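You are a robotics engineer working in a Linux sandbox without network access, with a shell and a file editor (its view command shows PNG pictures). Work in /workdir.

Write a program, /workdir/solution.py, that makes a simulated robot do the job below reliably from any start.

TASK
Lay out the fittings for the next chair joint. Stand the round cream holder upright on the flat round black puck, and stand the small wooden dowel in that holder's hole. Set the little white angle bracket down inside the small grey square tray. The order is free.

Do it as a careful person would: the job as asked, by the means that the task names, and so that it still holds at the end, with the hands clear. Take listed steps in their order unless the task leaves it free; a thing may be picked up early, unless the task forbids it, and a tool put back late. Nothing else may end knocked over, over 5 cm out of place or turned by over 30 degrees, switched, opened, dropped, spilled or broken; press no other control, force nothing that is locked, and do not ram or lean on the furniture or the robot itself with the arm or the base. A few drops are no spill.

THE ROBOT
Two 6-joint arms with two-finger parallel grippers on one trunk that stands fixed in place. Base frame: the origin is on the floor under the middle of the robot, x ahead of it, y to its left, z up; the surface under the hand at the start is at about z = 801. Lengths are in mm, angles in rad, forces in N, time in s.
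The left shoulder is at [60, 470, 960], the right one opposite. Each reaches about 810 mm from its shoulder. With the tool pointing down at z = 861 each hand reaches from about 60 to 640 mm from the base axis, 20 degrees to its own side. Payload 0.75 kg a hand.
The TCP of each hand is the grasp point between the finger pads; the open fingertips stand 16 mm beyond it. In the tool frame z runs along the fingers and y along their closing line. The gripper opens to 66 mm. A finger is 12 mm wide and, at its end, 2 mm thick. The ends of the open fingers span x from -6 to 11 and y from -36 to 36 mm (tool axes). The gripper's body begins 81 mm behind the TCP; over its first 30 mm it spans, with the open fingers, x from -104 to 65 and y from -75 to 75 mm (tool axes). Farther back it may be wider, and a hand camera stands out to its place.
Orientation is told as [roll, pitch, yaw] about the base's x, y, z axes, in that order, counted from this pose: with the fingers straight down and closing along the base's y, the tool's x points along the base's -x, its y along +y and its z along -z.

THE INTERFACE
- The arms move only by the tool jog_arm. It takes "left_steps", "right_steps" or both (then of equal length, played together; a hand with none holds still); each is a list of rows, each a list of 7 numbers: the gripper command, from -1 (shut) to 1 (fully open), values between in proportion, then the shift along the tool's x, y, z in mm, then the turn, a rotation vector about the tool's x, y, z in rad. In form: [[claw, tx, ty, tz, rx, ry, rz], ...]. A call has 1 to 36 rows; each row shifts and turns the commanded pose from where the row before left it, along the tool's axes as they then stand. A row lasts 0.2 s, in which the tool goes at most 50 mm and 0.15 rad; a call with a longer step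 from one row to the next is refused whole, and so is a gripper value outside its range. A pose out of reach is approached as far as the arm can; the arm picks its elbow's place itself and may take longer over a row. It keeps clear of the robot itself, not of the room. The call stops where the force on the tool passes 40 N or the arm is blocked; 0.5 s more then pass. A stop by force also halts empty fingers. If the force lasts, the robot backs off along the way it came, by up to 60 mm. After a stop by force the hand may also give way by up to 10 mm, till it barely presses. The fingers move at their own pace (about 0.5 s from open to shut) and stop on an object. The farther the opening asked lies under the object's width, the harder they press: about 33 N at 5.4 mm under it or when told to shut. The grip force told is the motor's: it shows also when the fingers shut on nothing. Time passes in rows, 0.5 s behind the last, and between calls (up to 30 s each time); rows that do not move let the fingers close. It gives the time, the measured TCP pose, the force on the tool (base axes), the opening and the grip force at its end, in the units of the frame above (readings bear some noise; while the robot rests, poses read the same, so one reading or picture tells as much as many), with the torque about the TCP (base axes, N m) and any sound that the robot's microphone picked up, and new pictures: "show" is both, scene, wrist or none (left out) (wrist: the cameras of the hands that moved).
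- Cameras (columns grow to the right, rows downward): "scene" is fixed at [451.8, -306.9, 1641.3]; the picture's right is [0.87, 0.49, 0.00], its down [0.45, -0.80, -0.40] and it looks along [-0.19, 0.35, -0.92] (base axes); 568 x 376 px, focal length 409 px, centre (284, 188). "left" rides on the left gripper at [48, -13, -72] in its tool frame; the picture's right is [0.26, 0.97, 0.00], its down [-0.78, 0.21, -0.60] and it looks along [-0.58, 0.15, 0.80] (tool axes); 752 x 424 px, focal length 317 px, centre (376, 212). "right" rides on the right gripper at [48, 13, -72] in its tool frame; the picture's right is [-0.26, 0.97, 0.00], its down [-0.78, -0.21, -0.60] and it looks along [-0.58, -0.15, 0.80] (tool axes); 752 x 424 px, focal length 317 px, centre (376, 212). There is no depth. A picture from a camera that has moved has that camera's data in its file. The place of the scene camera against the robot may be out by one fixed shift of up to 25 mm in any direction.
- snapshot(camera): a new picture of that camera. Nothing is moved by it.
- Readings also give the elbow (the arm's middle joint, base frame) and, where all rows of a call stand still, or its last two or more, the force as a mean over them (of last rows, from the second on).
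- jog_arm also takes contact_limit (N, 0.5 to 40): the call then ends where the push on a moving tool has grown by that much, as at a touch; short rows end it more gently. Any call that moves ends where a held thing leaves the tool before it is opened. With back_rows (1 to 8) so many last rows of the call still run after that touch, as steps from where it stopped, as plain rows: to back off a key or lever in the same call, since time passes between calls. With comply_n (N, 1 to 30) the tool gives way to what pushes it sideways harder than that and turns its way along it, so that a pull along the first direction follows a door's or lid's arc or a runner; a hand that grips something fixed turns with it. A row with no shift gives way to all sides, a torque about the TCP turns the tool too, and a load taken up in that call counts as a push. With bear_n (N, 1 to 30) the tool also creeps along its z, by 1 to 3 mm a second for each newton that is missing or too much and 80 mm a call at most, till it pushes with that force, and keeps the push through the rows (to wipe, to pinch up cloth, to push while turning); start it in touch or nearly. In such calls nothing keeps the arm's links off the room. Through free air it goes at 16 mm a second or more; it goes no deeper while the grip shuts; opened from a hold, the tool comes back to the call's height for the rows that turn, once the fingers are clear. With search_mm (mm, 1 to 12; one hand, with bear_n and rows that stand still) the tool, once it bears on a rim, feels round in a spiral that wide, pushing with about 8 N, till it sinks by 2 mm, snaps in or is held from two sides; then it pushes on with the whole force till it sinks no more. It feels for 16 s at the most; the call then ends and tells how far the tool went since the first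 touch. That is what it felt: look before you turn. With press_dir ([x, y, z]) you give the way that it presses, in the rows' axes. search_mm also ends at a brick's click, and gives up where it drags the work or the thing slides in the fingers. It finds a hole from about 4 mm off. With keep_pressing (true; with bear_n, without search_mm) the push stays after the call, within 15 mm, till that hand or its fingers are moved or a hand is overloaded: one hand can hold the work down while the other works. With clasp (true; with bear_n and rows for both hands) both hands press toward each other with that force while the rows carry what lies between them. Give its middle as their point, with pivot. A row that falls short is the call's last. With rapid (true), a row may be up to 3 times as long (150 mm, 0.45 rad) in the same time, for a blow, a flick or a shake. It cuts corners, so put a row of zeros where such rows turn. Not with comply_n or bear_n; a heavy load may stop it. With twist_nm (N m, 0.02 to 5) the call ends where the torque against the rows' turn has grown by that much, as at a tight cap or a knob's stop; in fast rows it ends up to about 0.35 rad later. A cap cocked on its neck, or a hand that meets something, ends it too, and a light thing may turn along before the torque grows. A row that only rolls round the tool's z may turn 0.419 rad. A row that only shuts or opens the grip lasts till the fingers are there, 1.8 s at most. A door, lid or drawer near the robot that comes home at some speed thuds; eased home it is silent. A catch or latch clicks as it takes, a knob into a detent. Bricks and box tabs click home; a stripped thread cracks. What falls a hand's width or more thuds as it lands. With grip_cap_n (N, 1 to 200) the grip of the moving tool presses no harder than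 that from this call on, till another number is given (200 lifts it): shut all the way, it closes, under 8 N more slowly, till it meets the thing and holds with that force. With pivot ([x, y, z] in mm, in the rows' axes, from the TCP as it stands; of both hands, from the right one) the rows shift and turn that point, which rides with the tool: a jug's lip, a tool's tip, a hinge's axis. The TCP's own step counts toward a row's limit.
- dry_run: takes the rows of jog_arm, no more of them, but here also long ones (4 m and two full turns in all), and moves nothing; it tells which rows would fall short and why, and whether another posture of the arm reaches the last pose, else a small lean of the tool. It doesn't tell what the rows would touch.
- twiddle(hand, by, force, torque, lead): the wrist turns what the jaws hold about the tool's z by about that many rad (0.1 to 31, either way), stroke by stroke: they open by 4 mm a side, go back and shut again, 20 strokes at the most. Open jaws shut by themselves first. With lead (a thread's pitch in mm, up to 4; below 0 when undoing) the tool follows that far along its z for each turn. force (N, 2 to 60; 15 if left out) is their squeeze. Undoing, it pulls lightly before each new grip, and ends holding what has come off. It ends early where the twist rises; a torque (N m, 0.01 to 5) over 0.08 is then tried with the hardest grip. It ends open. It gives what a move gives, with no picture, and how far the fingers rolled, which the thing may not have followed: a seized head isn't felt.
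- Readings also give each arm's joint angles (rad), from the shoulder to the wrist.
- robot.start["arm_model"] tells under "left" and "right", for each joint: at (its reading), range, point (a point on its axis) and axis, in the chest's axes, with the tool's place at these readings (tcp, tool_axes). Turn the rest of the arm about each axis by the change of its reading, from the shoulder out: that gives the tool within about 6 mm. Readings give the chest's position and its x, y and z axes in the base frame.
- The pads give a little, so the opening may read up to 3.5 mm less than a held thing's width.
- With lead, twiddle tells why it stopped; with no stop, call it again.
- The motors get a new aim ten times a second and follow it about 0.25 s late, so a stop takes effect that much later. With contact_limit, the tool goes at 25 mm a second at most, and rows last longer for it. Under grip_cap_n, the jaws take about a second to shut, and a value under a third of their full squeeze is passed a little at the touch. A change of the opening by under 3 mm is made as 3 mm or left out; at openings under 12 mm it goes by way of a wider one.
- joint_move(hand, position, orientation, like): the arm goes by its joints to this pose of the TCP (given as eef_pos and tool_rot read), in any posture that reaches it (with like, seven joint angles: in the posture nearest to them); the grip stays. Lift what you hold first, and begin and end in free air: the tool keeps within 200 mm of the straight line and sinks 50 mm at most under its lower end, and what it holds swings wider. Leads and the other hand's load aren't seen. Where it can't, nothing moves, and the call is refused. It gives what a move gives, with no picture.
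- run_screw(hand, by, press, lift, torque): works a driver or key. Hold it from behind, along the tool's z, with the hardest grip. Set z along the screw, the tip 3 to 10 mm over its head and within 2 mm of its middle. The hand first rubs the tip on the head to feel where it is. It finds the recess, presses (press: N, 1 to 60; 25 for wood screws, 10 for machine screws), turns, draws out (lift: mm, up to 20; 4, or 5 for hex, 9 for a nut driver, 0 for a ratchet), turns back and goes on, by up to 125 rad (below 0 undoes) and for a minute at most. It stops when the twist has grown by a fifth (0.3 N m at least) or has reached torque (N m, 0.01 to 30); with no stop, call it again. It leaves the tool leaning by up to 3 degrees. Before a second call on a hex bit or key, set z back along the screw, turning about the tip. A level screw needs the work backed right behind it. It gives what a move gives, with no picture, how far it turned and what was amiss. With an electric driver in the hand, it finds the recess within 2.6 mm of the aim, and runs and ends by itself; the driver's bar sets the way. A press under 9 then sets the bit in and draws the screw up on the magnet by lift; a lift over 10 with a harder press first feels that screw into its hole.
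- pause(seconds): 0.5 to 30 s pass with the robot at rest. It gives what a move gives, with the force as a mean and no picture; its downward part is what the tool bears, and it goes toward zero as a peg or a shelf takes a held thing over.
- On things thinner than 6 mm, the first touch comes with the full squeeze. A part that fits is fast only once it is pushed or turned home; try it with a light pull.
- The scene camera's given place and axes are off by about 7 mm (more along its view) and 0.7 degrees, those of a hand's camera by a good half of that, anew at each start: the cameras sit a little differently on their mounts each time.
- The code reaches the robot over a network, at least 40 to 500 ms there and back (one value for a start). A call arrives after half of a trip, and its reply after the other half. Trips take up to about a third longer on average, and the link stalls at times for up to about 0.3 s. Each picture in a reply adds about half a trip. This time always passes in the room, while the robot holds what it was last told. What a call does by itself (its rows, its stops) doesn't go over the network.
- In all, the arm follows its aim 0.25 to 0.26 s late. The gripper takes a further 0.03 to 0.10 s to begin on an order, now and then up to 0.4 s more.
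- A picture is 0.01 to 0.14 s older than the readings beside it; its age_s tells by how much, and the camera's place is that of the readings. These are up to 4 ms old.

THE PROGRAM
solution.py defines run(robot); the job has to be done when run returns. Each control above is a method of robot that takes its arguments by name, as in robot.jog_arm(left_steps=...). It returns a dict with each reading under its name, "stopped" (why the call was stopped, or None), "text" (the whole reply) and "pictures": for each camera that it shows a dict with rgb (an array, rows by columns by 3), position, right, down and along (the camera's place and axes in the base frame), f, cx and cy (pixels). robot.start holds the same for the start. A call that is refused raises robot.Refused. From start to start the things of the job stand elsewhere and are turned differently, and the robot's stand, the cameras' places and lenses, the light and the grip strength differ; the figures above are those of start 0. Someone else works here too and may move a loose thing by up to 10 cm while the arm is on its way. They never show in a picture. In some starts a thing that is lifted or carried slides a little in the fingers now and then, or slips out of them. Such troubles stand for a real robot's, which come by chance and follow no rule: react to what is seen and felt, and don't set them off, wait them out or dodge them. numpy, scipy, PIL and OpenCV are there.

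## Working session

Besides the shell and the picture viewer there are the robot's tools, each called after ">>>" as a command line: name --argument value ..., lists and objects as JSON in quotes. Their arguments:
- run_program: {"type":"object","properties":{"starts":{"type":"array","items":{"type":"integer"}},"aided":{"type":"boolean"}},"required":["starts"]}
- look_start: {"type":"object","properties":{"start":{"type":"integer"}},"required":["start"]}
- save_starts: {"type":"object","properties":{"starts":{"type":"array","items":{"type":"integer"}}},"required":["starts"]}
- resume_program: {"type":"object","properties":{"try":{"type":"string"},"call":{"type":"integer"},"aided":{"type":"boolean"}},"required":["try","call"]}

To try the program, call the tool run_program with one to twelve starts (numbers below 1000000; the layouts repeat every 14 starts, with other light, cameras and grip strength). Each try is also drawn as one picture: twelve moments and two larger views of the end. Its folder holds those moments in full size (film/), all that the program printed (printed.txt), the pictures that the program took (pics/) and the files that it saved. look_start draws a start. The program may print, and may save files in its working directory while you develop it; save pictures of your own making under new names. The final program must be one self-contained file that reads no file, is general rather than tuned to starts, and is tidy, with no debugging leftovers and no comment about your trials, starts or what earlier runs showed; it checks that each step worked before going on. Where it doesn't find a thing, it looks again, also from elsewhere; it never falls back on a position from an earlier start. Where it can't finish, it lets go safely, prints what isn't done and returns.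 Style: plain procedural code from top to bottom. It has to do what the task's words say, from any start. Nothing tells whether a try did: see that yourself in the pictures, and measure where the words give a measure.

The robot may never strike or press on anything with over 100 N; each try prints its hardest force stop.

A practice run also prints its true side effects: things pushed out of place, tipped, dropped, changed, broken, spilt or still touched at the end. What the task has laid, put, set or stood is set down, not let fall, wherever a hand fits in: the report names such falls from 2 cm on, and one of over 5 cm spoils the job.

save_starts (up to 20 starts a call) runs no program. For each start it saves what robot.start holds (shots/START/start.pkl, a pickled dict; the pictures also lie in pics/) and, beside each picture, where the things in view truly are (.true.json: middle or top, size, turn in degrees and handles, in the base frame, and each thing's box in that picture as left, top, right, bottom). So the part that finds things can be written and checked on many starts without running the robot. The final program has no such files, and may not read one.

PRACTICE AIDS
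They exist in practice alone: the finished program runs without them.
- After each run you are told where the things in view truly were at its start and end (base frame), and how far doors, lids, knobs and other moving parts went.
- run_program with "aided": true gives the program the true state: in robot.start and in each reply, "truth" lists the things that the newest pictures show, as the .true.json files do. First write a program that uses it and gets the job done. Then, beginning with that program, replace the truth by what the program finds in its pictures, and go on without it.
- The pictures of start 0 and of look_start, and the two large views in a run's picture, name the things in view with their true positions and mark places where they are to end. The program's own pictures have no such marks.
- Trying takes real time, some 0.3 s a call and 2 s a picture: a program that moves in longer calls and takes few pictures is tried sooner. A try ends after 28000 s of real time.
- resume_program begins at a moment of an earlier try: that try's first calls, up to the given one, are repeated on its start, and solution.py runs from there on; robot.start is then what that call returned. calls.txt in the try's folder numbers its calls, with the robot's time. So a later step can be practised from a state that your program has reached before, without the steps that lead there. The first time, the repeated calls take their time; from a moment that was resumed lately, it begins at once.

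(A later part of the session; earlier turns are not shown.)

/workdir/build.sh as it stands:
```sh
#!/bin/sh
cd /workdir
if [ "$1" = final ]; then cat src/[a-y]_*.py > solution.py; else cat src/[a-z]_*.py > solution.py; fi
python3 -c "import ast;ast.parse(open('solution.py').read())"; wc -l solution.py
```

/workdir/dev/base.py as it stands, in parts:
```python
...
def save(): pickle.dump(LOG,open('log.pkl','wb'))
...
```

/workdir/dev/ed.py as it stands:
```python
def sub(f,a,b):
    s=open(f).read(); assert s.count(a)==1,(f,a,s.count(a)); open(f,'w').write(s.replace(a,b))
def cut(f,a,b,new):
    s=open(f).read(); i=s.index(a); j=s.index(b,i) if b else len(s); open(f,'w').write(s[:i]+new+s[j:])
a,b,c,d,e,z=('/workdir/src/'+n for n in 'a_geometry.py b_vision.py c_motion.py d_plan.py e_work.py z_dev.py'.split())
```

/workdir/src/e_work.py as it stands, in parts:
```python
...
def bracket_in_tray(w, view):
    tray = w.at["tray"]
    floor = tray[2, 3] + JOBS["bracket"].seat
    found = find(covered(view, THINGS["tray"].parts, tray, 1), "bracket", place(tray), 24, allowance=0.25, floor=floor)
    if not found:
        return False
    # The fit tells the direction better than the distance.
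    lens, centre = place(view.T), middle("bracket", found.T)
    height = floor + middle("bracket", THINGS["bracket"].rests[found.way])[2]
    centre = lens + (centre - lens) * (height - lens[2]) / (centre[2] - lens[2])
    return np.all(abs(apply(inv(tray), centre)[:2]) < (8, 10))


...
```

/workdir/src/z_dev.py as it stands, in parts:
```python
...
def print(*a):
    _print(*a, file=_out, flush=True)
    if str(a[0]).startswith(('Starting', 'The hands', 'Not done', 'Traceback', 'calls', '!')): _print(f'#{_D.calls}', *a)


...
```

View /workdir/runs/033_start115/film.png

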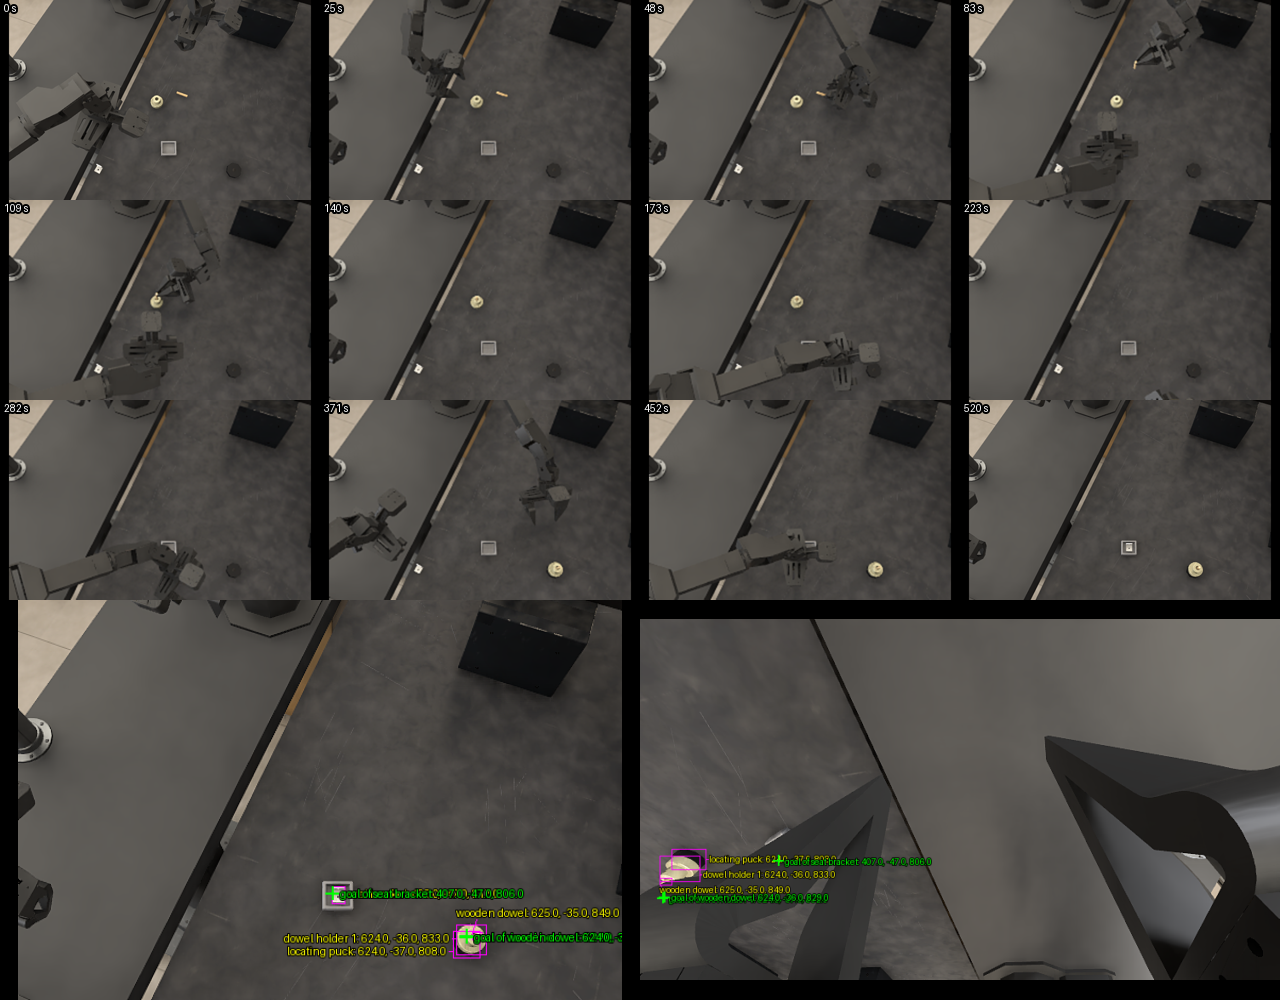

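View /workdir/runs/033_start118/film.png

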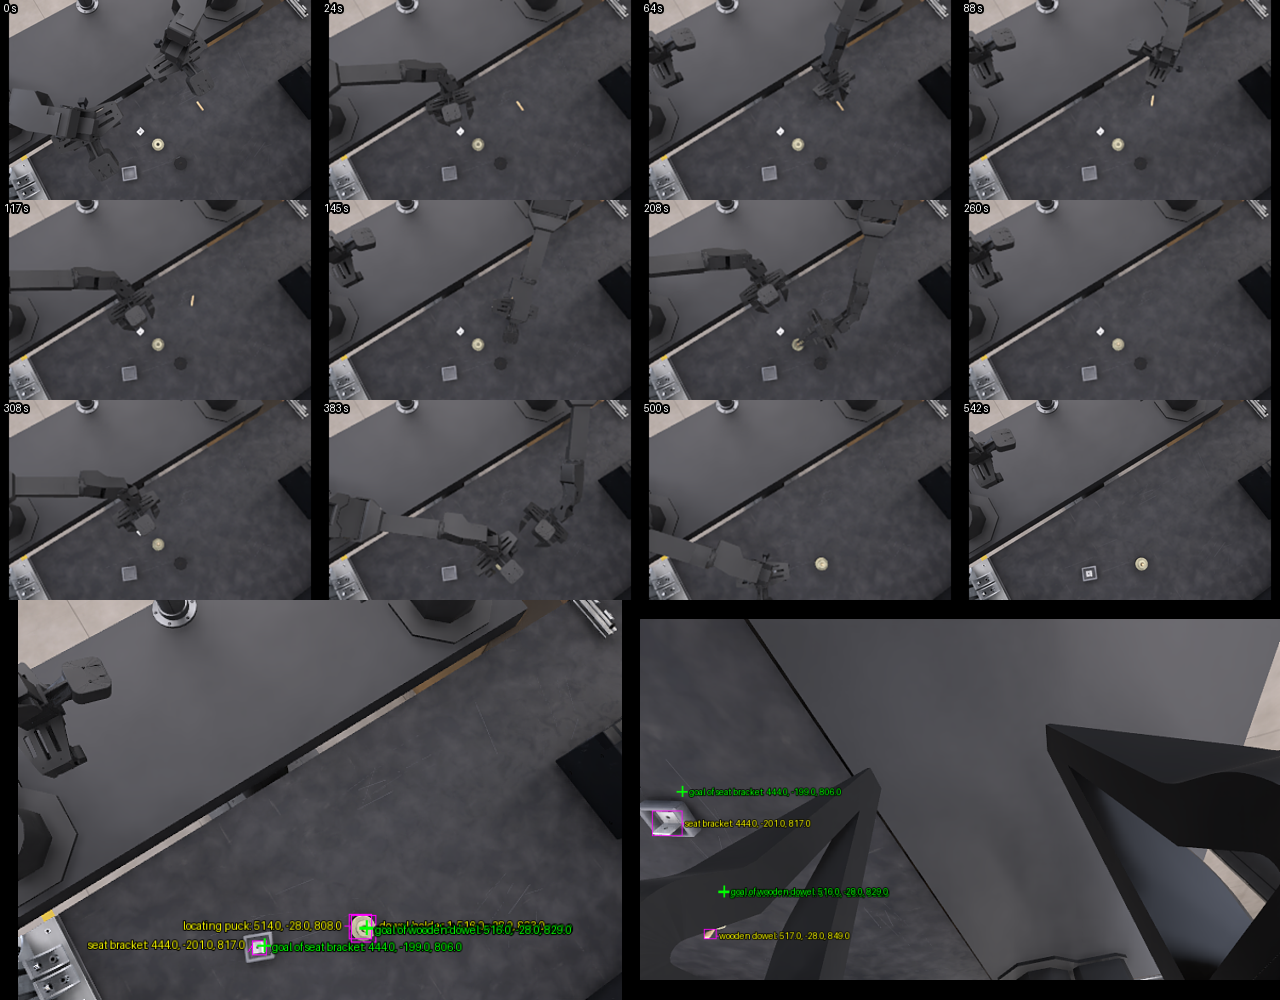

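```bash
cd /workdir; for s in 115 118; do ls runs/033_start$s/pics/*.png | xargs -n1 basename | tr '\n' ' '; echo; done
```

```text
000_left.png 000_right.png 000_scene.png 007_scene.png 011_left.png 017_left.png 021_left.png 024_left.png 049_left.png 053_right.png 055_right.png 058_left.png 058_right.png 060_left.png 060_right.png 102_scene.png 106_left.png 114_right.png 120_right.png 123_right.png 127_right.png 149_scene.png 152_left.png 158_right.png 164_right.png 169_right.png 172_right.png 175_right.png 191_right.png 195_left.png 200_left.png 202_left.png 202_right.png 205_left.png 205_right.png 230_scene.png 235_right.png 241_right.png 244_right.png 247_right.png 251_right.png 270_right.png 273_right.png 275_right.png 298_scene.png 301_right.png 306_right.png 
000_left.png 000_right.png 000_scene.png 007_scene.png 011_right.png 016_right.png 025_left.png 029_left.png 033_left.png 060_scene.png 065_right.png 075_left.png 078_left.png 082_left.png 104_left.png 107_right.png 110_right.png 114_left.png 114_right.png 116_left.png 116_right.png 118_left.png 118_right.png 120_left.png 120_right.png 178_scene.png 181_right.png 190_left.png 196_right.png 199_right.png 202_right.png 221_right.png 225_left.png 227_left.png 229_left.png 229_right.png 233_left.png 233_right.png 258_scene.png 261_right.png 266_right.png 269_right.png 273_right.png 276_right.png 294_right.png 297_right.png 299_right.png 324_scene.png 327_right.png 332_right.png 
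```

```bash
cd /workdir; python3 - <<'E'
from PIL import Image
d='runs/033_start115/'
import glob
print(sorted(glob.glob(d+'film/*')))
W=Image.new('RGB',(1504,848))
for i,f in enumerate(['pics/127_right.png','pics/149_scene.png','pics/152_left.png','pics/164_right.png']): W.paste(Image.open(d+f),(752*(i%2),424*(i//2)))
W.save('m.png')
E
sed -n 108,130p runs/033_start115/calls.txt
```

```text
['runs/033_start115/film/00_0s.png', 'runs/033_start115/film/01_25s.png', 'runs/033_start115/film/02_48s.png', 'runs/033_start115/film/03_83s.png', 'runs/033_start115/film/04_109s.png', 'runs/033_start115/film/05_140s.png', 'runs/033_start115/film/06_173s.png', 'runs/033_start115/film/07_223s.png', 'runs/033_start115/film/08_282s.png', 'runs/033_start115/film/09_371s.png', 'runs/033_start115/film/10_452s.png', 'runs/033_start115/film/11_520s.png']
108 206.2 s jog_arm
109 207.1 s jog_arm
110 208.2 s jog_arm
111 209.2 s jog_arm
112 211.3 s jog_arm
113 212.7 s jog_arm
114 218.1 s jog_arm
115 219.2 s jog_arm
116 220.3 s jog_arm
117 221.9 s jog_arm
118 223.2 s jog_arm
119 224.2 s jog_arm
120 231.7 s jog_arm
121 232.8 s jog_arm
122 232.9 s snapshot
123 241.5 s jog_arm
124 242.5 s jog_arm
125 243.4 s jog_arm
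126 253.0 s jog_arm
127 254.0 s jog_arm
128 260.8 s jog_arm
129 262.0 s jog_arm
130 262.9 s jog_arm
```

View /workdir/m.png

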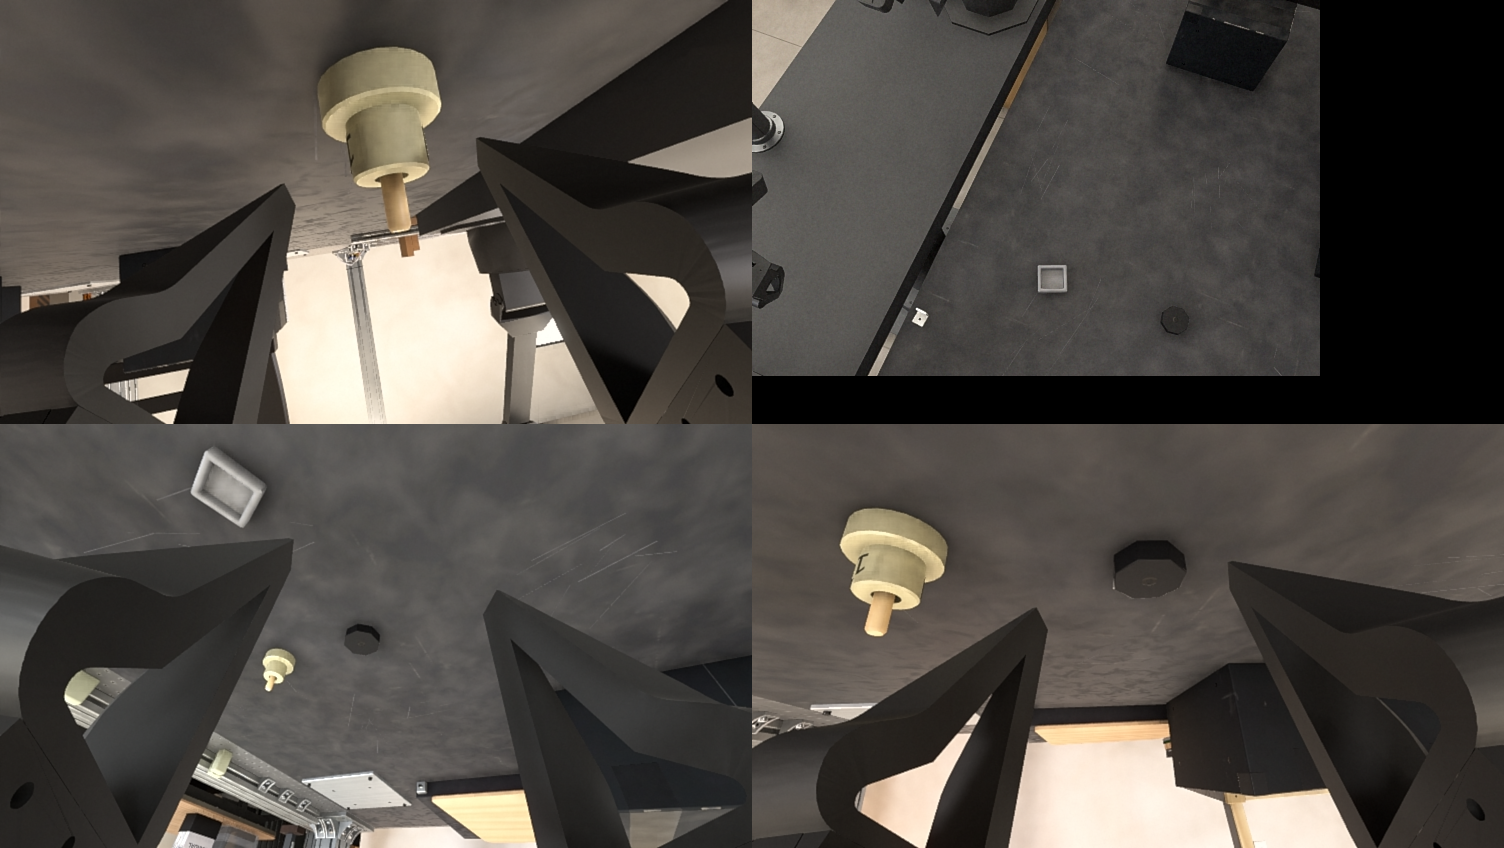

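```bash
cd /workdir; grep -H -i "left the tool\|not in the fingers\|shifted in the" runs/*/printed.txt | grep -v "^runs/\(018\|020\)" | grep -i "afresh\|again" | cut -c1-170; ls runs | sed 's/.*_start//' | sort -n | uniq -c | awk '$1>1{printf "%s(%s) ",$2,$1}'
```

```text
runs/008_start0/printed.txt:Trying again: the dowel has shifted in the fingers.
runs/008_start0/printed.txt:Trying again: the dowel has shifted in the fingers.
runs/015_start13/printed.txt:#409 Trying again: the bracket is not in the fingers.
runs/015_start13/printed.txt:#546 Trying again: the bracket is not in the fingers.
runs/016_start13/printed.txt:#122 Trying again: stopped in row 9 (left hand): the held thing left the tool; the commanded pose is now the measured one.
runs/016_start21/printed.txt:#126 Trying again: stopped in row 17 (left hand): the held thing left the tool; the commanded pose is now the measured one.
runs/019_start40/printed.txt:#258 Starting afresh: the holder is not in the fingers.
runs/019_start42/printed.txt:#45 Starting afresh: stopped in row 7 (right hand): the held thing left the tool; the commanded pose is now the measured one.
runs/033_start115/printed.txt:Starting afresh: the holder is not in the fingers.
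runs/033_start118/printed.txt:Starting afresh: stopped in row 12 (left hand): the held thing left the tool; the commanded pose is now the measured one.
0(9) 1(2) 3(3) 8(2) 12(3) 13(2) 20(2) 21(2) 43(2) 44(2) 46(6) 48(2) 49(3) 
```

```bash
cd /workdir; for x in 019_start40:258 019_start42:45 016_start13:122 016_start21:126; do r=${x%:*}; n=${x#*:}; echo "== $r"; grep -B9 -m1 "afresh\|Trying again" runs/$r/dev.txt | cut -c1-230; done
```

```text
== 019_start40
       holder [611.4 -14.8 834.8] true [620. -31. 833.] err [-8.6 16.2  1.8]
   #246 t=507 r 11 p [596.9 -17.3 858.7] F [-17.9 -22.3   4.7] w 65.9  move<pick<do_job
   #247 t=508 r  1 p [597.1 -17.3 858.9] F [-17.2 -20.1   4.7] w 65.9  set_opening<pick<do_job
  fit #248 holder 0.66 | [-0.  -3.6  1.9][-0.4 -0.8 -0. ] refine<pick<do_job
       holder [611.3 -18.3 836.4] true [620. -31. 833.] err [-8.7 12.7  3.4]
   #255 lower [603.4 -19.1 851.7] 6.3/5.3 3.6/5.3 0.9/4.5 0.7/2.8 1.3/1.7 2.3/0.9 1.0/-3.9 F [7.4, 9.5, 0.8] pick<do_job
   #256 t=518 r  1 p [604.3 -21.3 846.8] F [-7.8 -7.1  0.4] w 65.9  command<pick<do_job
   #257 t=519 r  1 p [604.9 -21.3 847.5] F [-13.7 -16.    3.5] w 40.7  set_opening<pick<do_job
   #258 t=520 r  1 p [605.1 -21.1 847.8] F [-12.3 -14.6   2.3] w 40.7  set_opening<pick<do_job
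Starting afresh: the holder is not in the fingers.
== 019_start42
   #42 t=91 r  1 p [266.9 136.3 833. ] F [ 2.6 10.8 -0.6] w 66.0  command<pick<do_job
   #43 t=92 r  1 p [267.1 136.3 833.1] F [ 1.1  2.8 -1. ] w 32.0  set_opening<pick<do_job
   #44 t=94 r  1 p [267.  136.3 833.2] F [ 3.2 15.3  0.4] w 25.3  set_opening<pick<do_job
! est position: [-0.2, 0.0, 960.1] chest axes: [[1.0, 0.0, 0.0], [0.0, 1.0, 0.0], [0.0, 0.0, 1.0]] stopped in row 7 (right hand): the held thing left the tool; the commanded pose is now the measured one
   #45 t=97 r  7 p [267.3 136.2 854.6] F [-0.4  2.1  1. ] w 0.0 stopped in row 7 (right hand): the held thing left the tool; the commanded pose is now the measured one move<pick<do_job t_elbow: [134.0, -221.0, 1121.1]
right joints allow a turn about the tool's z of: [2.793, -3.142]
chest position: [-0.2, 0.0, 960.1]
chest axes: [[1.0, 0.0, 0.0], [0.0, 1.0, 0.0], [0.0, 0.0, 1.0]]
stopped in row 7 (right hand): the held thing left the tool; the commanded pose is now the measured one
Starting afresh: stopped in row 7 (right hand): the held thing left the tool; the commanded pose is now the measured one.
== 016_start13
> put left holder
> come_beside left holder
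   #121 t=211 l  4 p [481.1 -22.7 876. ] F [ -0.4   0.7 -10. ] w 24.4  move<travel<come_beside
! hest position: [0.0, -0.1, 960.0] chest axes: [[1.0, 0.0, 0.0], [0.0, 1.0, 0.0], [0.0, 0.0, 1.0]] stopped in row 9 (left hand): the held thing left the tool; the commanded pose is now the measured one
   #122 t=214 l 23 p [518.6  51.8 874.8] F [-7.   6.8 -0.9] w 0.0 stopped in row 9 (left hand): the held thing left the tool; the commanded pose is now the measured one travel<come_beside<put ight_elbow: [64.0, -548.2, 1256.0]
left joints allow a turn about the tool's z of: [3.142, -2.967]
chest position: [0.0, -0.1, 960.0]
chest axes: [[1.0, 0.0, 0.0], [0.0, 1.0, 0.0], [0.0, 0.0, 1.0]]
stopped in row 9 (left hand): the held thing left the tool; the commanded pose is now the measured one
Trying again: stopped in row 9 (left hand): the held thing left the tool; the commanded pose is now the measured one.
== 016_start21
> put left holder
> come_beside left holder
   #125 t=228 l  4 p [431.3 110.9 874. ] F [ 0.   0.  -8.6] w 25.7  move<travel<come_beside
! est position: [0.2, -0.2, 960.2] chest axes: [[1.0, 0.0, 0.0], [0.0, 1.0, 0.0], [0.0, 0.0, 1.0]] stopped in row 17 (left hand): the held thing left the tool; the commanded pose is now the measured one
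   #126 t=233 l 36 p [468.5 125.2 876.3] F [-6.4  7.3 -1.6] w 0.0 stopped in row 17 (left hand): the held thing left the tool; the commanded pose is now the measured one travel<come_beside<put ght_elbow: [63.9, -547.1, 1256.1]
left joints allow a turn about the tool's z of: [3.491, -2.443]
chest position: [0.2, -0.2, 960.2]
chest axes: [[1.0, 0.0, 0.0], [0.0, 1.0, 0.0], [0.0, 0.0, 1.0]]
stopped in row 17 (left hand): the held thing left the tool; the commanded pose is now the measured one
Trying again: stopped in row 17 (left hand): the held thing left the tool; the commanded pose is now the measured one.
```

```bash
cd /workdir/dev; python3 - <<'E'
from ed import *
sub(e,'allowance=0.25, floor=floor)','allowance=0.3, floor=floor)')
E
cd ..; ./build.sh
```

```text
1478 solution.py
```

>>> run_program --starts '[115,118]' --aided true

```text
start 115: the program ran to its end; ended at 437 s after 237 calls; force stops 0; side effects: none; picture: runs/035_start115/film.png
truly, at the start (base frame, mm): dowel holder 1 middle [309.0, 88.0, 819.0], turned 79.0 degrees; locating puck middle [623.0, -37.0, 808.0], turned -105.0 degrees; wooden dowel middle [380.0, 150.0, 805.0], turned -90.0 degrees; hole of dowel holder 1 top [309.0, 88.0, 815.0], turned 79.0 degrees; seat bracket middle [224.0, -194.0, 812.0], turned -95.0 degrees; bracket nest top [407.0, -49.0, 806.0], turned -68.0 degrees; bracket tray middle [407.0, -49.0, 809.0], turned -68.0 degrees; taped riser block middle [552.0, 562.0, 881.0], turned -90.0 degrees
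truly, at the end (base frame, mm): dowel holder 1 middle [623.0, -36.0, 833.0], turned 26.0 degrees; locating puck middle [623.0, -37.0, 808.0], turned -106.0 degrees; wooden dowel middle [622.0, -36.0, 849.0], turned -55.0 degrees; hole of dowel holder 1 top [623.0, -36.0, 829.0], turned 26.0 degrees; seat bracket middle [408.0, -48.0, 817.0], turned -67.0 degrees; bracket nest top [407.0, -49.0, 806.0], turned -68.0 degrees
#237 calls 237 cpu 58

start 118: the program ran to its end; ended at 443 s after 223 calls; force stops 0; side effects: none; picture: runs/035_start118/film.png
truly, at the start (base frame, mm): dowel holder 1 middle [415.0, -61.0, 819.0], turned 33.0 degrees; locating puck middle [514.0, -29.0, 808.0], turned 18.0 degrees; wooden dowel middle [380.0, 150.0, 805.0], turned -90.0 degrees; hole of dowel holder 1 top [415.0, -61.0, 815.0], turned 33.0 degrees; seat bracket middle [340.0, -90.0, 812.0], turned -76.0 degrees; bracket nest top [444.0, -199.0, 806.0], turned 156.0 degrees; bracket tray middle [444.0, -199.0, 809.0], turned 156.0 degrees
truly, at the end (base frame, mm): dowel holder 1 middle [517.0, -28.0, 833.0], turned -10.0 degrees; locating puck middle [515.0, -29.0, 808.0], turned 18.0 degrees; wooden dowel middle [517.0, -27.0, 849.0], turned -69.0 degrees; hole of dowel holder 1 top [517.0, -28.0, 829.0], turned -10.0 degrees; seat bracket middle [445.0, -199.0, 817.0], turned -114.0 degrees; bracket nest top [445.0, -199.0, 806.0], turned 156.0 degrees
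#223 calls 223 cpu 63
```

>>> run_program --starts '[200,201,202,203,204,205,206,207,208,209,210,211]' --aided true

```text
start 200: the program ran to its end; ended at 544 s after 252 calls; force stops 0; side effects: none; picture: runs/036_start200/film.png
truly, at the start (base frame, mm): dowel holder 1 middle [390.0, 73.0, 819.0], turned 82.0 degrees; locating puck middle [586.0, 1.0, 808.0], turned -32.0 degrees; wooden dowel middle [430.0, 150.0, 805.0], turned -90.0 degrees; hole of dowel holder 1 top [390.0, 73.0, 815.0], turned 82.0 degrees; seat bracket middle [504.0, -198.0, 812.0], turned -146.0 degrees; bracket nest top [439.0, -18.0, 806.0], turned -62.0 degrees; bracket tray middle [439.0, -18.0, 809.0], turned -62.0 degrees
truly, at the end (base frame, mm): dowel holder 1 middle [586.0, 1.0, 833.0], turned 9.0 degrees; locating puck middle [586.0, 2.0, 808.0], turned -32.0 degrees; wooden dowel middle [587.0, 0.0, 849.0], turned -35.0 degrees; hole of dowel holder 1 top [586.0, 1.0, 829.0], turned 9.0 degrees; seat bracket middle [440.0, -16.0, 817.0], turned -61.0 degrees; bracket nest top [439.0, -17.0, 806.0], turned -62.0 degrees
#168 Starting afresh: the bracket has moved.
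#252 calls 252 cpu 111

start 201: the program ran to its end; ended at 450 s after 238 calls; force stops 0; side effects: none; picture: runs/036_start201/film.png
truly, at the start (base frame, mm): dowel holder 1 middle [364.0, 55.0, 819.0], turned 27.0 degrees; locating puck middle [613.0, 81.0, 808.0], turned -166.0 degrees; wooden dowel middle [380.0, 150.0, 805.0], turned -90.0 degrees; hole of dowel holder 1 top [364.0, 55.0, 815.0], turned 27.0 degrees; seat bracket middle [339.0, -168.0, 812.0], turned -24.0 degrees; bracket nest top [400.0, -55.0, 806.0], turned -23.0 degrees; bracket tray middle [400.0, -55.0, 809.0], turned -23.0 degrees; taped riser block middle [552.0, 562.0, 881.0], turned -90.0 degrees
truly, at the end (base frame, mm): dowel holder 1 middle [614.0, 80.0, 833.0], turned -10.0 degrees; locating puck middle [613.0, 81.0, 808.0], turned -167.0 degrees; wooden dowel middle [614.0, 80.0, 849.0], turned 53.0 degrees; hole of dowel holder 1 top [614.0, 80.0, 829.0], turned -10.0 degrees; seat bracket middle [403.0, -54.0, 817.0], turned -23.0 degrees; bracket nest top [400.0, -55.0, 806.0], turned -22.0 degrees
#238 calls 238 cpu 78

start 202: the program ran to its end; ended at 482 s after 246 calls; force stops 0; side effects: none; picture: runs/036_start202/film.png
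truly, at the start (base frame, mm): dowel holder 1 middle [415.0, -61.0, 819.0], turned 33.0 degrees; locating puck middle [514.0, -29.0, 808.0], turned 17.0 degrees; wooden dowel middle [380.0, 150.0, 805.0], turned -90.0 degrees; hole of dowel holder 1 top [415.0, -61.0, 815.0], turned 33.0 degrees; seat bracket middle [340.0, -90.0, 812.0], turned -76.0 degrees; bracket nest top [444.0, -199.0, 806.0], turned 156.0 degrees; bracket tray middle [444.0, -199.0, 809.0], turned 156.0 degrees; long spacer block middle [520.0, -536.0, 825.0], turned -90.0 degrees
truly, at the end (base frame, mm): dowel holder 1 middle [515.0, -28.0, 833.0], turned 52.0 degrees; locating puck middle [514.0, -29.0, 808.0], turned 17.0 degrees; wooden dowel middle [515.0, -28.0, 849.0], turned -6.0 degrees; hole of dowel holder 1 top [515.0, -28.0, 829.0], turned 52.0 degrees; seat bracket middle [445.0, -200.0, 817.0], turned -114.0 degrees; bracket nest top [444.0, -199.0, 806.0], turned 156.0 degrees
#246 calls 246 cpu 82

start 203: the program ran to its end; ended at 643 s after 314 calls; force stops 0; side effects: none; picture: runs/036_start203/film.png
truly, at the start (base frame, mm): dowel holder 1 middle [445.0, 120.0, 819.0], turned 10.0 degrees; locating puck middle [519.0, 22.0, 808.0], turned 103.0 degrees; wooden dowel middle [380.0, 150.0, 805.0], turned -90.0 degrees; hole of dowel holder 1 top [445.0, 120.0, 815.0], turned 10.0 degrees; seat bracket middle [357.0, -186.0, 812.0], turned -108.0 degrees; bracket nest top [417.0, -141.0, 806.0], turned 126.0 degrees; bracket tray middle [417.0, -141.0, 809.0], turned 126.0 degrees; taped riser block middle [552.0, 562.0, 881.0], turned -90.0 degrees
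truly, at the end (base frame, mm): dowel holder 1 middle [519.0, 21.0, 833.0], turned -134.0 degrees; locating puck middle [518.0, 22.0, 808.0], turned 103.0 degrees; wooden dowel middle [519.0, 20.0, 849.0], turned -12.0 degrees; hole of dowel holder 1 top [519.0, 21.0, 829.0], turned -134.0 degrees; seat bracket middle [418.0, -140.0, 817.0], turned -54.0 degrees; bracket nest top [417.0, -141.0, 806.0], turned 126.0 degrees; bracket tray middle [417.0, -141.0, 809.0], turned 126.0 degrees
#138 ! chest position: [0.1, 0.1, 960.0] chest axes: [[1.0, 0.0, 0.0], [0.0, 1.0, 0.0], [0.0, 0.0, 1.0]] stopped in row 2 (left hand): the held thing left the tool; the commanded pose is now the measured one
#138 Starting afresh: stopped in row 2 (left hand): the held thing left the tool; the commanded pose is now the measured one.
#227 Starting afresh: the bracket has moved.
#314 calls 314 cpu 118

start 204: the program ran to its end; ended at 458 s after 225 calls; force stops 0; side effects: none; picture: runs/036_start204/film.png
truly, at the start (base frame, mm): dowel holder 1 middle [421.0, 15.0, 819.0], turned -4.0 degrees; locating puck middle [588.0, -57.0, 808.0], turned 24.0 degrees; wooden dowel middle [380.0, 150.0, 805.0], turned -90.0 degrees; hole of dowel holder 1 top [421.0, 15.0, 815.0], turned -4.0 degrees; seat bracket middle [347.0, -75.0, 812.0], turned -44.0 degrees; bracket nest top [439.0, -231.0, 806.0], turned 140.0 degrees; bracket tray middle [439.0, -231.0, 809.0], turned 140.0 degrees
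truly, at the end (base frame, mm): dowel holder 1 middle [589.0, -57.0, 833.0], turned 18.0 degrees; locating puck middle [588.0, -57.0, 808.0], turned 24.0 degrees; wooden dowel middle [589.0, -58.0, 849.0], turned 32.0 degrees; hole of dowel holder 1 top [589.0, -57.0, 829.0], turned 18.0 degrees; seat bracket middle [440.0, -230.0, 817.0], turned -129.0 degrees; bracket nest top [439.0, -231.0, 806.0], turned 140.0 degrees; bracket tray middle [439.0, -231.0, 809.0], turned 140.0 degrees
#225 calls 225 cpu 71

start 205: the program ran to its end; ended at 498 s after 263 calls; force stops 0; side effects: none; picture: runs/036_start205/film.png
truly, at the start (base frame, mm): dowel holder 1 middle [354.0, 109.0, 819.0], turned 70.0 degrees; locating puck middle [555.0, 0.0, 808.0], turned 73.0 degrees; wooden dowel middle [430.0, 100.0, 805.0], turned -90.0 degrees; hole of dowel holder 1 top [354.0, 109.0, 815.0], turned 70.0 degrees; seat bracket middle [361.0, -187.0, 812.0], turned -39.0 degrees; bracket nest top [492.0, -124.0, 806.0], turned 94.0 degrees; bracket tray middle [492.0, -124.0, 809.0], turned 94.0 degrees
truly, at the end (base frame, mm): dowel holder 1 middle [556.0, 0.0, 833.0], turned 46.0 degrees; locating puck middle [555.0, 0.0, 808.0], turned 73.0 degrees; wooden dowel middle [555.0, 1.0, 849.0], turned 60.0 degrees; hole of dowel holder 1 top [556.0, 0.0, 829.0], turned 46.0 degrees; seat bracket middle [494.0, -124.0, 817.0], turned -85.0 degrees; bracket nest top [492.0, -124.0, 806.0], turned 94.0 degrees
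#263 calls 263 cpu 81

start 206: the program ran to its end; ended at 470 s after 256 calls; force stops 0; side effects: none; picture: runs/036_start206/film.png
truly, at the start (base frame, mm): dowel holder 1 middle [301.0, 13.0, 819.0], turned 85.0 degrees; locating puck middle [632.0, 30.0, 808.0], turned -34.0 degrees; wooden dowel middle [380.0, 100.0, 805.0], turned -90.0 degrees; hole of dowel holder 1 top [301.0, 13.0, 815.0], turned 85.0 degrees; seat bracket middle [306.0, -198.0, 812.0], turned 72.0 degrees; bracket nest top [389.0, -259.0, 806.0], turned 84.0 degrees; bracket tray middle [389.0, -259.0, 809.0], turned 84.0 degrees
truly, at the end (base frame, mm): dowel holder 1 middle [633.0, 30.0, 833.0], turned 158.0 degrees; locating puck middle [632.0, 30.0, 808.0], turned -34.0 degrees; wooden dowel middle [634.0, 30.0, 849.0], turned 18.0 degrees; hole of dowel holder 1 top [633.0, 30.0, 829.0], turned 158.0 degrees; seat bracket middle [391.0, -260.0, 817.0], turned 83.0 degrees; bracket nest top [389.0, -260.0, 806.0], turned 84.0 degrees; bracket tray middle [389.0, -260.0, 809.0], turned 84.0 degrees
#256 calls 256 cpu 78

start 207: the program ran to its end; ended at 420 s after 240 calls; force stops 0; side effects: none; picture: runs/036_start207/film.png
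truly, at the start (base frame, mm): dowel holder 1 middle [279.0, 2.0, 819.0], turned 77.0 degrees; locating puck middle [531.0, -70.0, 808.0], turned -124.0 degrees; wooden dowel middle [380.0, 100.0, 805.0], turned -90.0 degrees; hole of dowel holder 1 top [279.0, 2.0, 815.0], turned 77.0 degrees; seat bracket middle [324.0, -216.0, 812.0], turned -2.0 degrees; bracket nest top [414.0, -89.0, 806.0], turned -86.0 degrees; bracket tray middle [414.0, -89.0, 809.0], turned -86.0 degrees
truly, at the end (base frame, mm): dowel holder 1 middle [530.0, -71.0, 833.0], turned 98.0 degrees; locating puck middle [530.0, -70.0, 808.0], turned -124.0 degrees; wooden dowel middle [530.0, -71.0, 849.0], turned -3.0 degrees; hole of dowel holder 1 top [530.0, -71.0, 829.0], turned 98.0 degrees; seat bracket middle [416.0, -89.0, 817.0], turned 5.0 degrees; bracket nest top [414.0, -88.0, 806.0], turned -85.0 degrees
#240 calls 240 cpu 71

start 208: the program ran to its end; ended at 467 s after 242 calls; force stops 0; side effects: none; picture: runs/036_start208/film.png
truly, at the start (base frame, mm): dowel holder 1 middle [330.0, 94.0, 819.0], turned -9.0 degrees; locating puck middle [621.0, -35.0, 808.0], turned -6.0 degrees; wooden dowel middle [430.0, 200.0, 805.0], turned -90.0 degrees; hole of dowel holder 1 top [330.0, 94.0, 815.0], turned -9.0 degrees; seat bracket middle [357.0, -174.0, 812.0], turned -90.0 degrees; bracket nest top [399.0, -48.0, 806.0], turned -5.0 degrees; bracket tray middle [399.0, -48.0, 809.0], turned -5.0 degrees
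truly, at the end (base frame, mm): dowel holder 1 middle [621.0, -34.0, 833.0], turned -62.0 degrees; locating puck middle [621.0, -35.0, 808.0], turned -6.0 degrees; wooden dowel middle [621.0, -35.0, 849.0], turned -69.0 degrees; hole of dowel holder 1 top [621.0, -34.0, 829.0], turned -62.0 degrees; seat bracket middle [400.0, -48.0, 817.0], turned -5.0 degrees; bracket nest top [399.0, -48.0, 806.0], turned -5.0 degrees
#242 calls 242 cpu 90

start 209: the program ran to its end; ended at 612 s after 270 calls; force stops 0; side effects: none; picture: runs/036_start209/film.png
truly, at the start (base frame, mm): dowel holder 1 middle [494.0, -26.0, 819.0], turned -106.0 degrees; locating puck middle [538.0, 83.0, 808.0], turned -82.0 degrees; wooden dowel middle [430.0, 200.0, 805.0], turned -90.0 degrees; hole of dowel holder 1 top [494.0, -26.0, 815.0], turned -106.0 degrees; seat bracket middle [414.0, -86.0, 812.0], turned 43.0 degrees; bracket nest top [360.0, -23.0, 806.0], turned 154.0 degrees; bracket tray middle [360.0, -23.0, 809.0], turned 154.0 degrees
truly, at the end (base frame, mm): dowel holder 1 middle [538.0, 82.0, 833.0], turned -133.0 degrees; locating puck middle [538.0, 83.0, 808.0], turned -82.0 degrees; wooden dowel middle [538.0, 81.0, 849.0], turned -57.0 degrees; hole of dowel holder 1 top [538.0, 82.0, 829.0], turned -133.0 degrees; seat bracket middle [362.0, -22.0, 817.0], turned 65.0 degrees; bracket nest top [360.0, -23.0, 806.0], turned 154.0 degrees; bracket tray middle [360.0, -23.0, 809.0], turned 154.0 degrees
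#184 Starting afresh: the bracket has moved.
#270 calls 270 cpu 126

start 210: the program ran to its end; ended at 469 s after 240 calls; force stops 0; side effects: none; picture: runs/036_start210/film.png
truly, at the start (base frame, mm): dowel holder 1 middle [322.0, 64.0, 819.0], turned -50.0 degrees; locating puck middle [520.0, -93.0, 808.0], turned -9.0 degrees; wooden dowel middle [380.0, 150.0, 805.0], turned -90.0 degrees; hole of dowel holder 1 top [322.0, 64.0, 815.0], turned -50.0 degrees; seat bracket middle [362.0, -256.0, 812.0], turned -108.0 degrees; bracket nest top [441.0, -238.0, 806.0], turned -15.0 degrees; bracket tray middle [441.0, -238.0, 809.0], turned -15.0 degrees
truly, at the end (base frame, mm): dowel holder 1 middle [521.0, -93.0, 833.0], turned -70.0 degrees; locating puck middle [520.0, -94.0, 808.0], turned -9.0 degrees; wooden dowel middle [522.0, -93.0, 849.0], turned -49.0 degrees; hole of dowel holder 1 top [521.0, -93.0, 829.0], turned -70.0 degrees; seat bracket middle [441.0, -239.0, 817.0], turned 75.0 degrees; bracket nest top [442.0, -237.0, 806.0], turned -14.0 degrees
#240 calls 240 cpu 57

start 211: the program ran to its end; ended at 548 s after 297 calls; force stops 0; side effects: none; picture: runs/036_start211/film.png
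truly, at the start (base frame, mm): dowel holder 1 middle [400.0, 77.0, 819.0], turned -159.0 degrees; locating puck middle [584.0, 7.0, 808.0], turned 131.0 degrees; wooden dowel middle [380.0, 150.0, 805.0], turned -90.0 degrees; hole of dowel holder 1 top [400.0, 77.0, 815.0], turned -159.0 degrees; seat bracket middle [235.0, -171.0, 812.0], turned -83.0 degrees; bracket nest top [396.0, -74.0, 806.0], turned 20.0 degrees; bracket tray middle [396.0, -74.0, 809.0], turned 20.0 degrees
truly, at the end (base frame, mm): dowel holder 1 middle [586.0, 8.0, 833.0], turned -110.0 degrees; locating puck middle [584.0, 7.0, 808.0], turned 131.0 degrees; wooden dowel middle [587.0, 8.0, 849.0], turned 74.0 degrees; hole of dowel holder 1 top [586.0, 8.0, 829.0], turned -110.0 degrees; seat bracket middle [399.0, -74.0, 817.0], turned -70.0 degrees; bracket nest top [396.0, -73.0, 806.0], turned 20.0 degrees; bracket tray middle [396.0, -73.0, 809.0], turned 20.0 degrees
#297 calls 297 cpu 87
```

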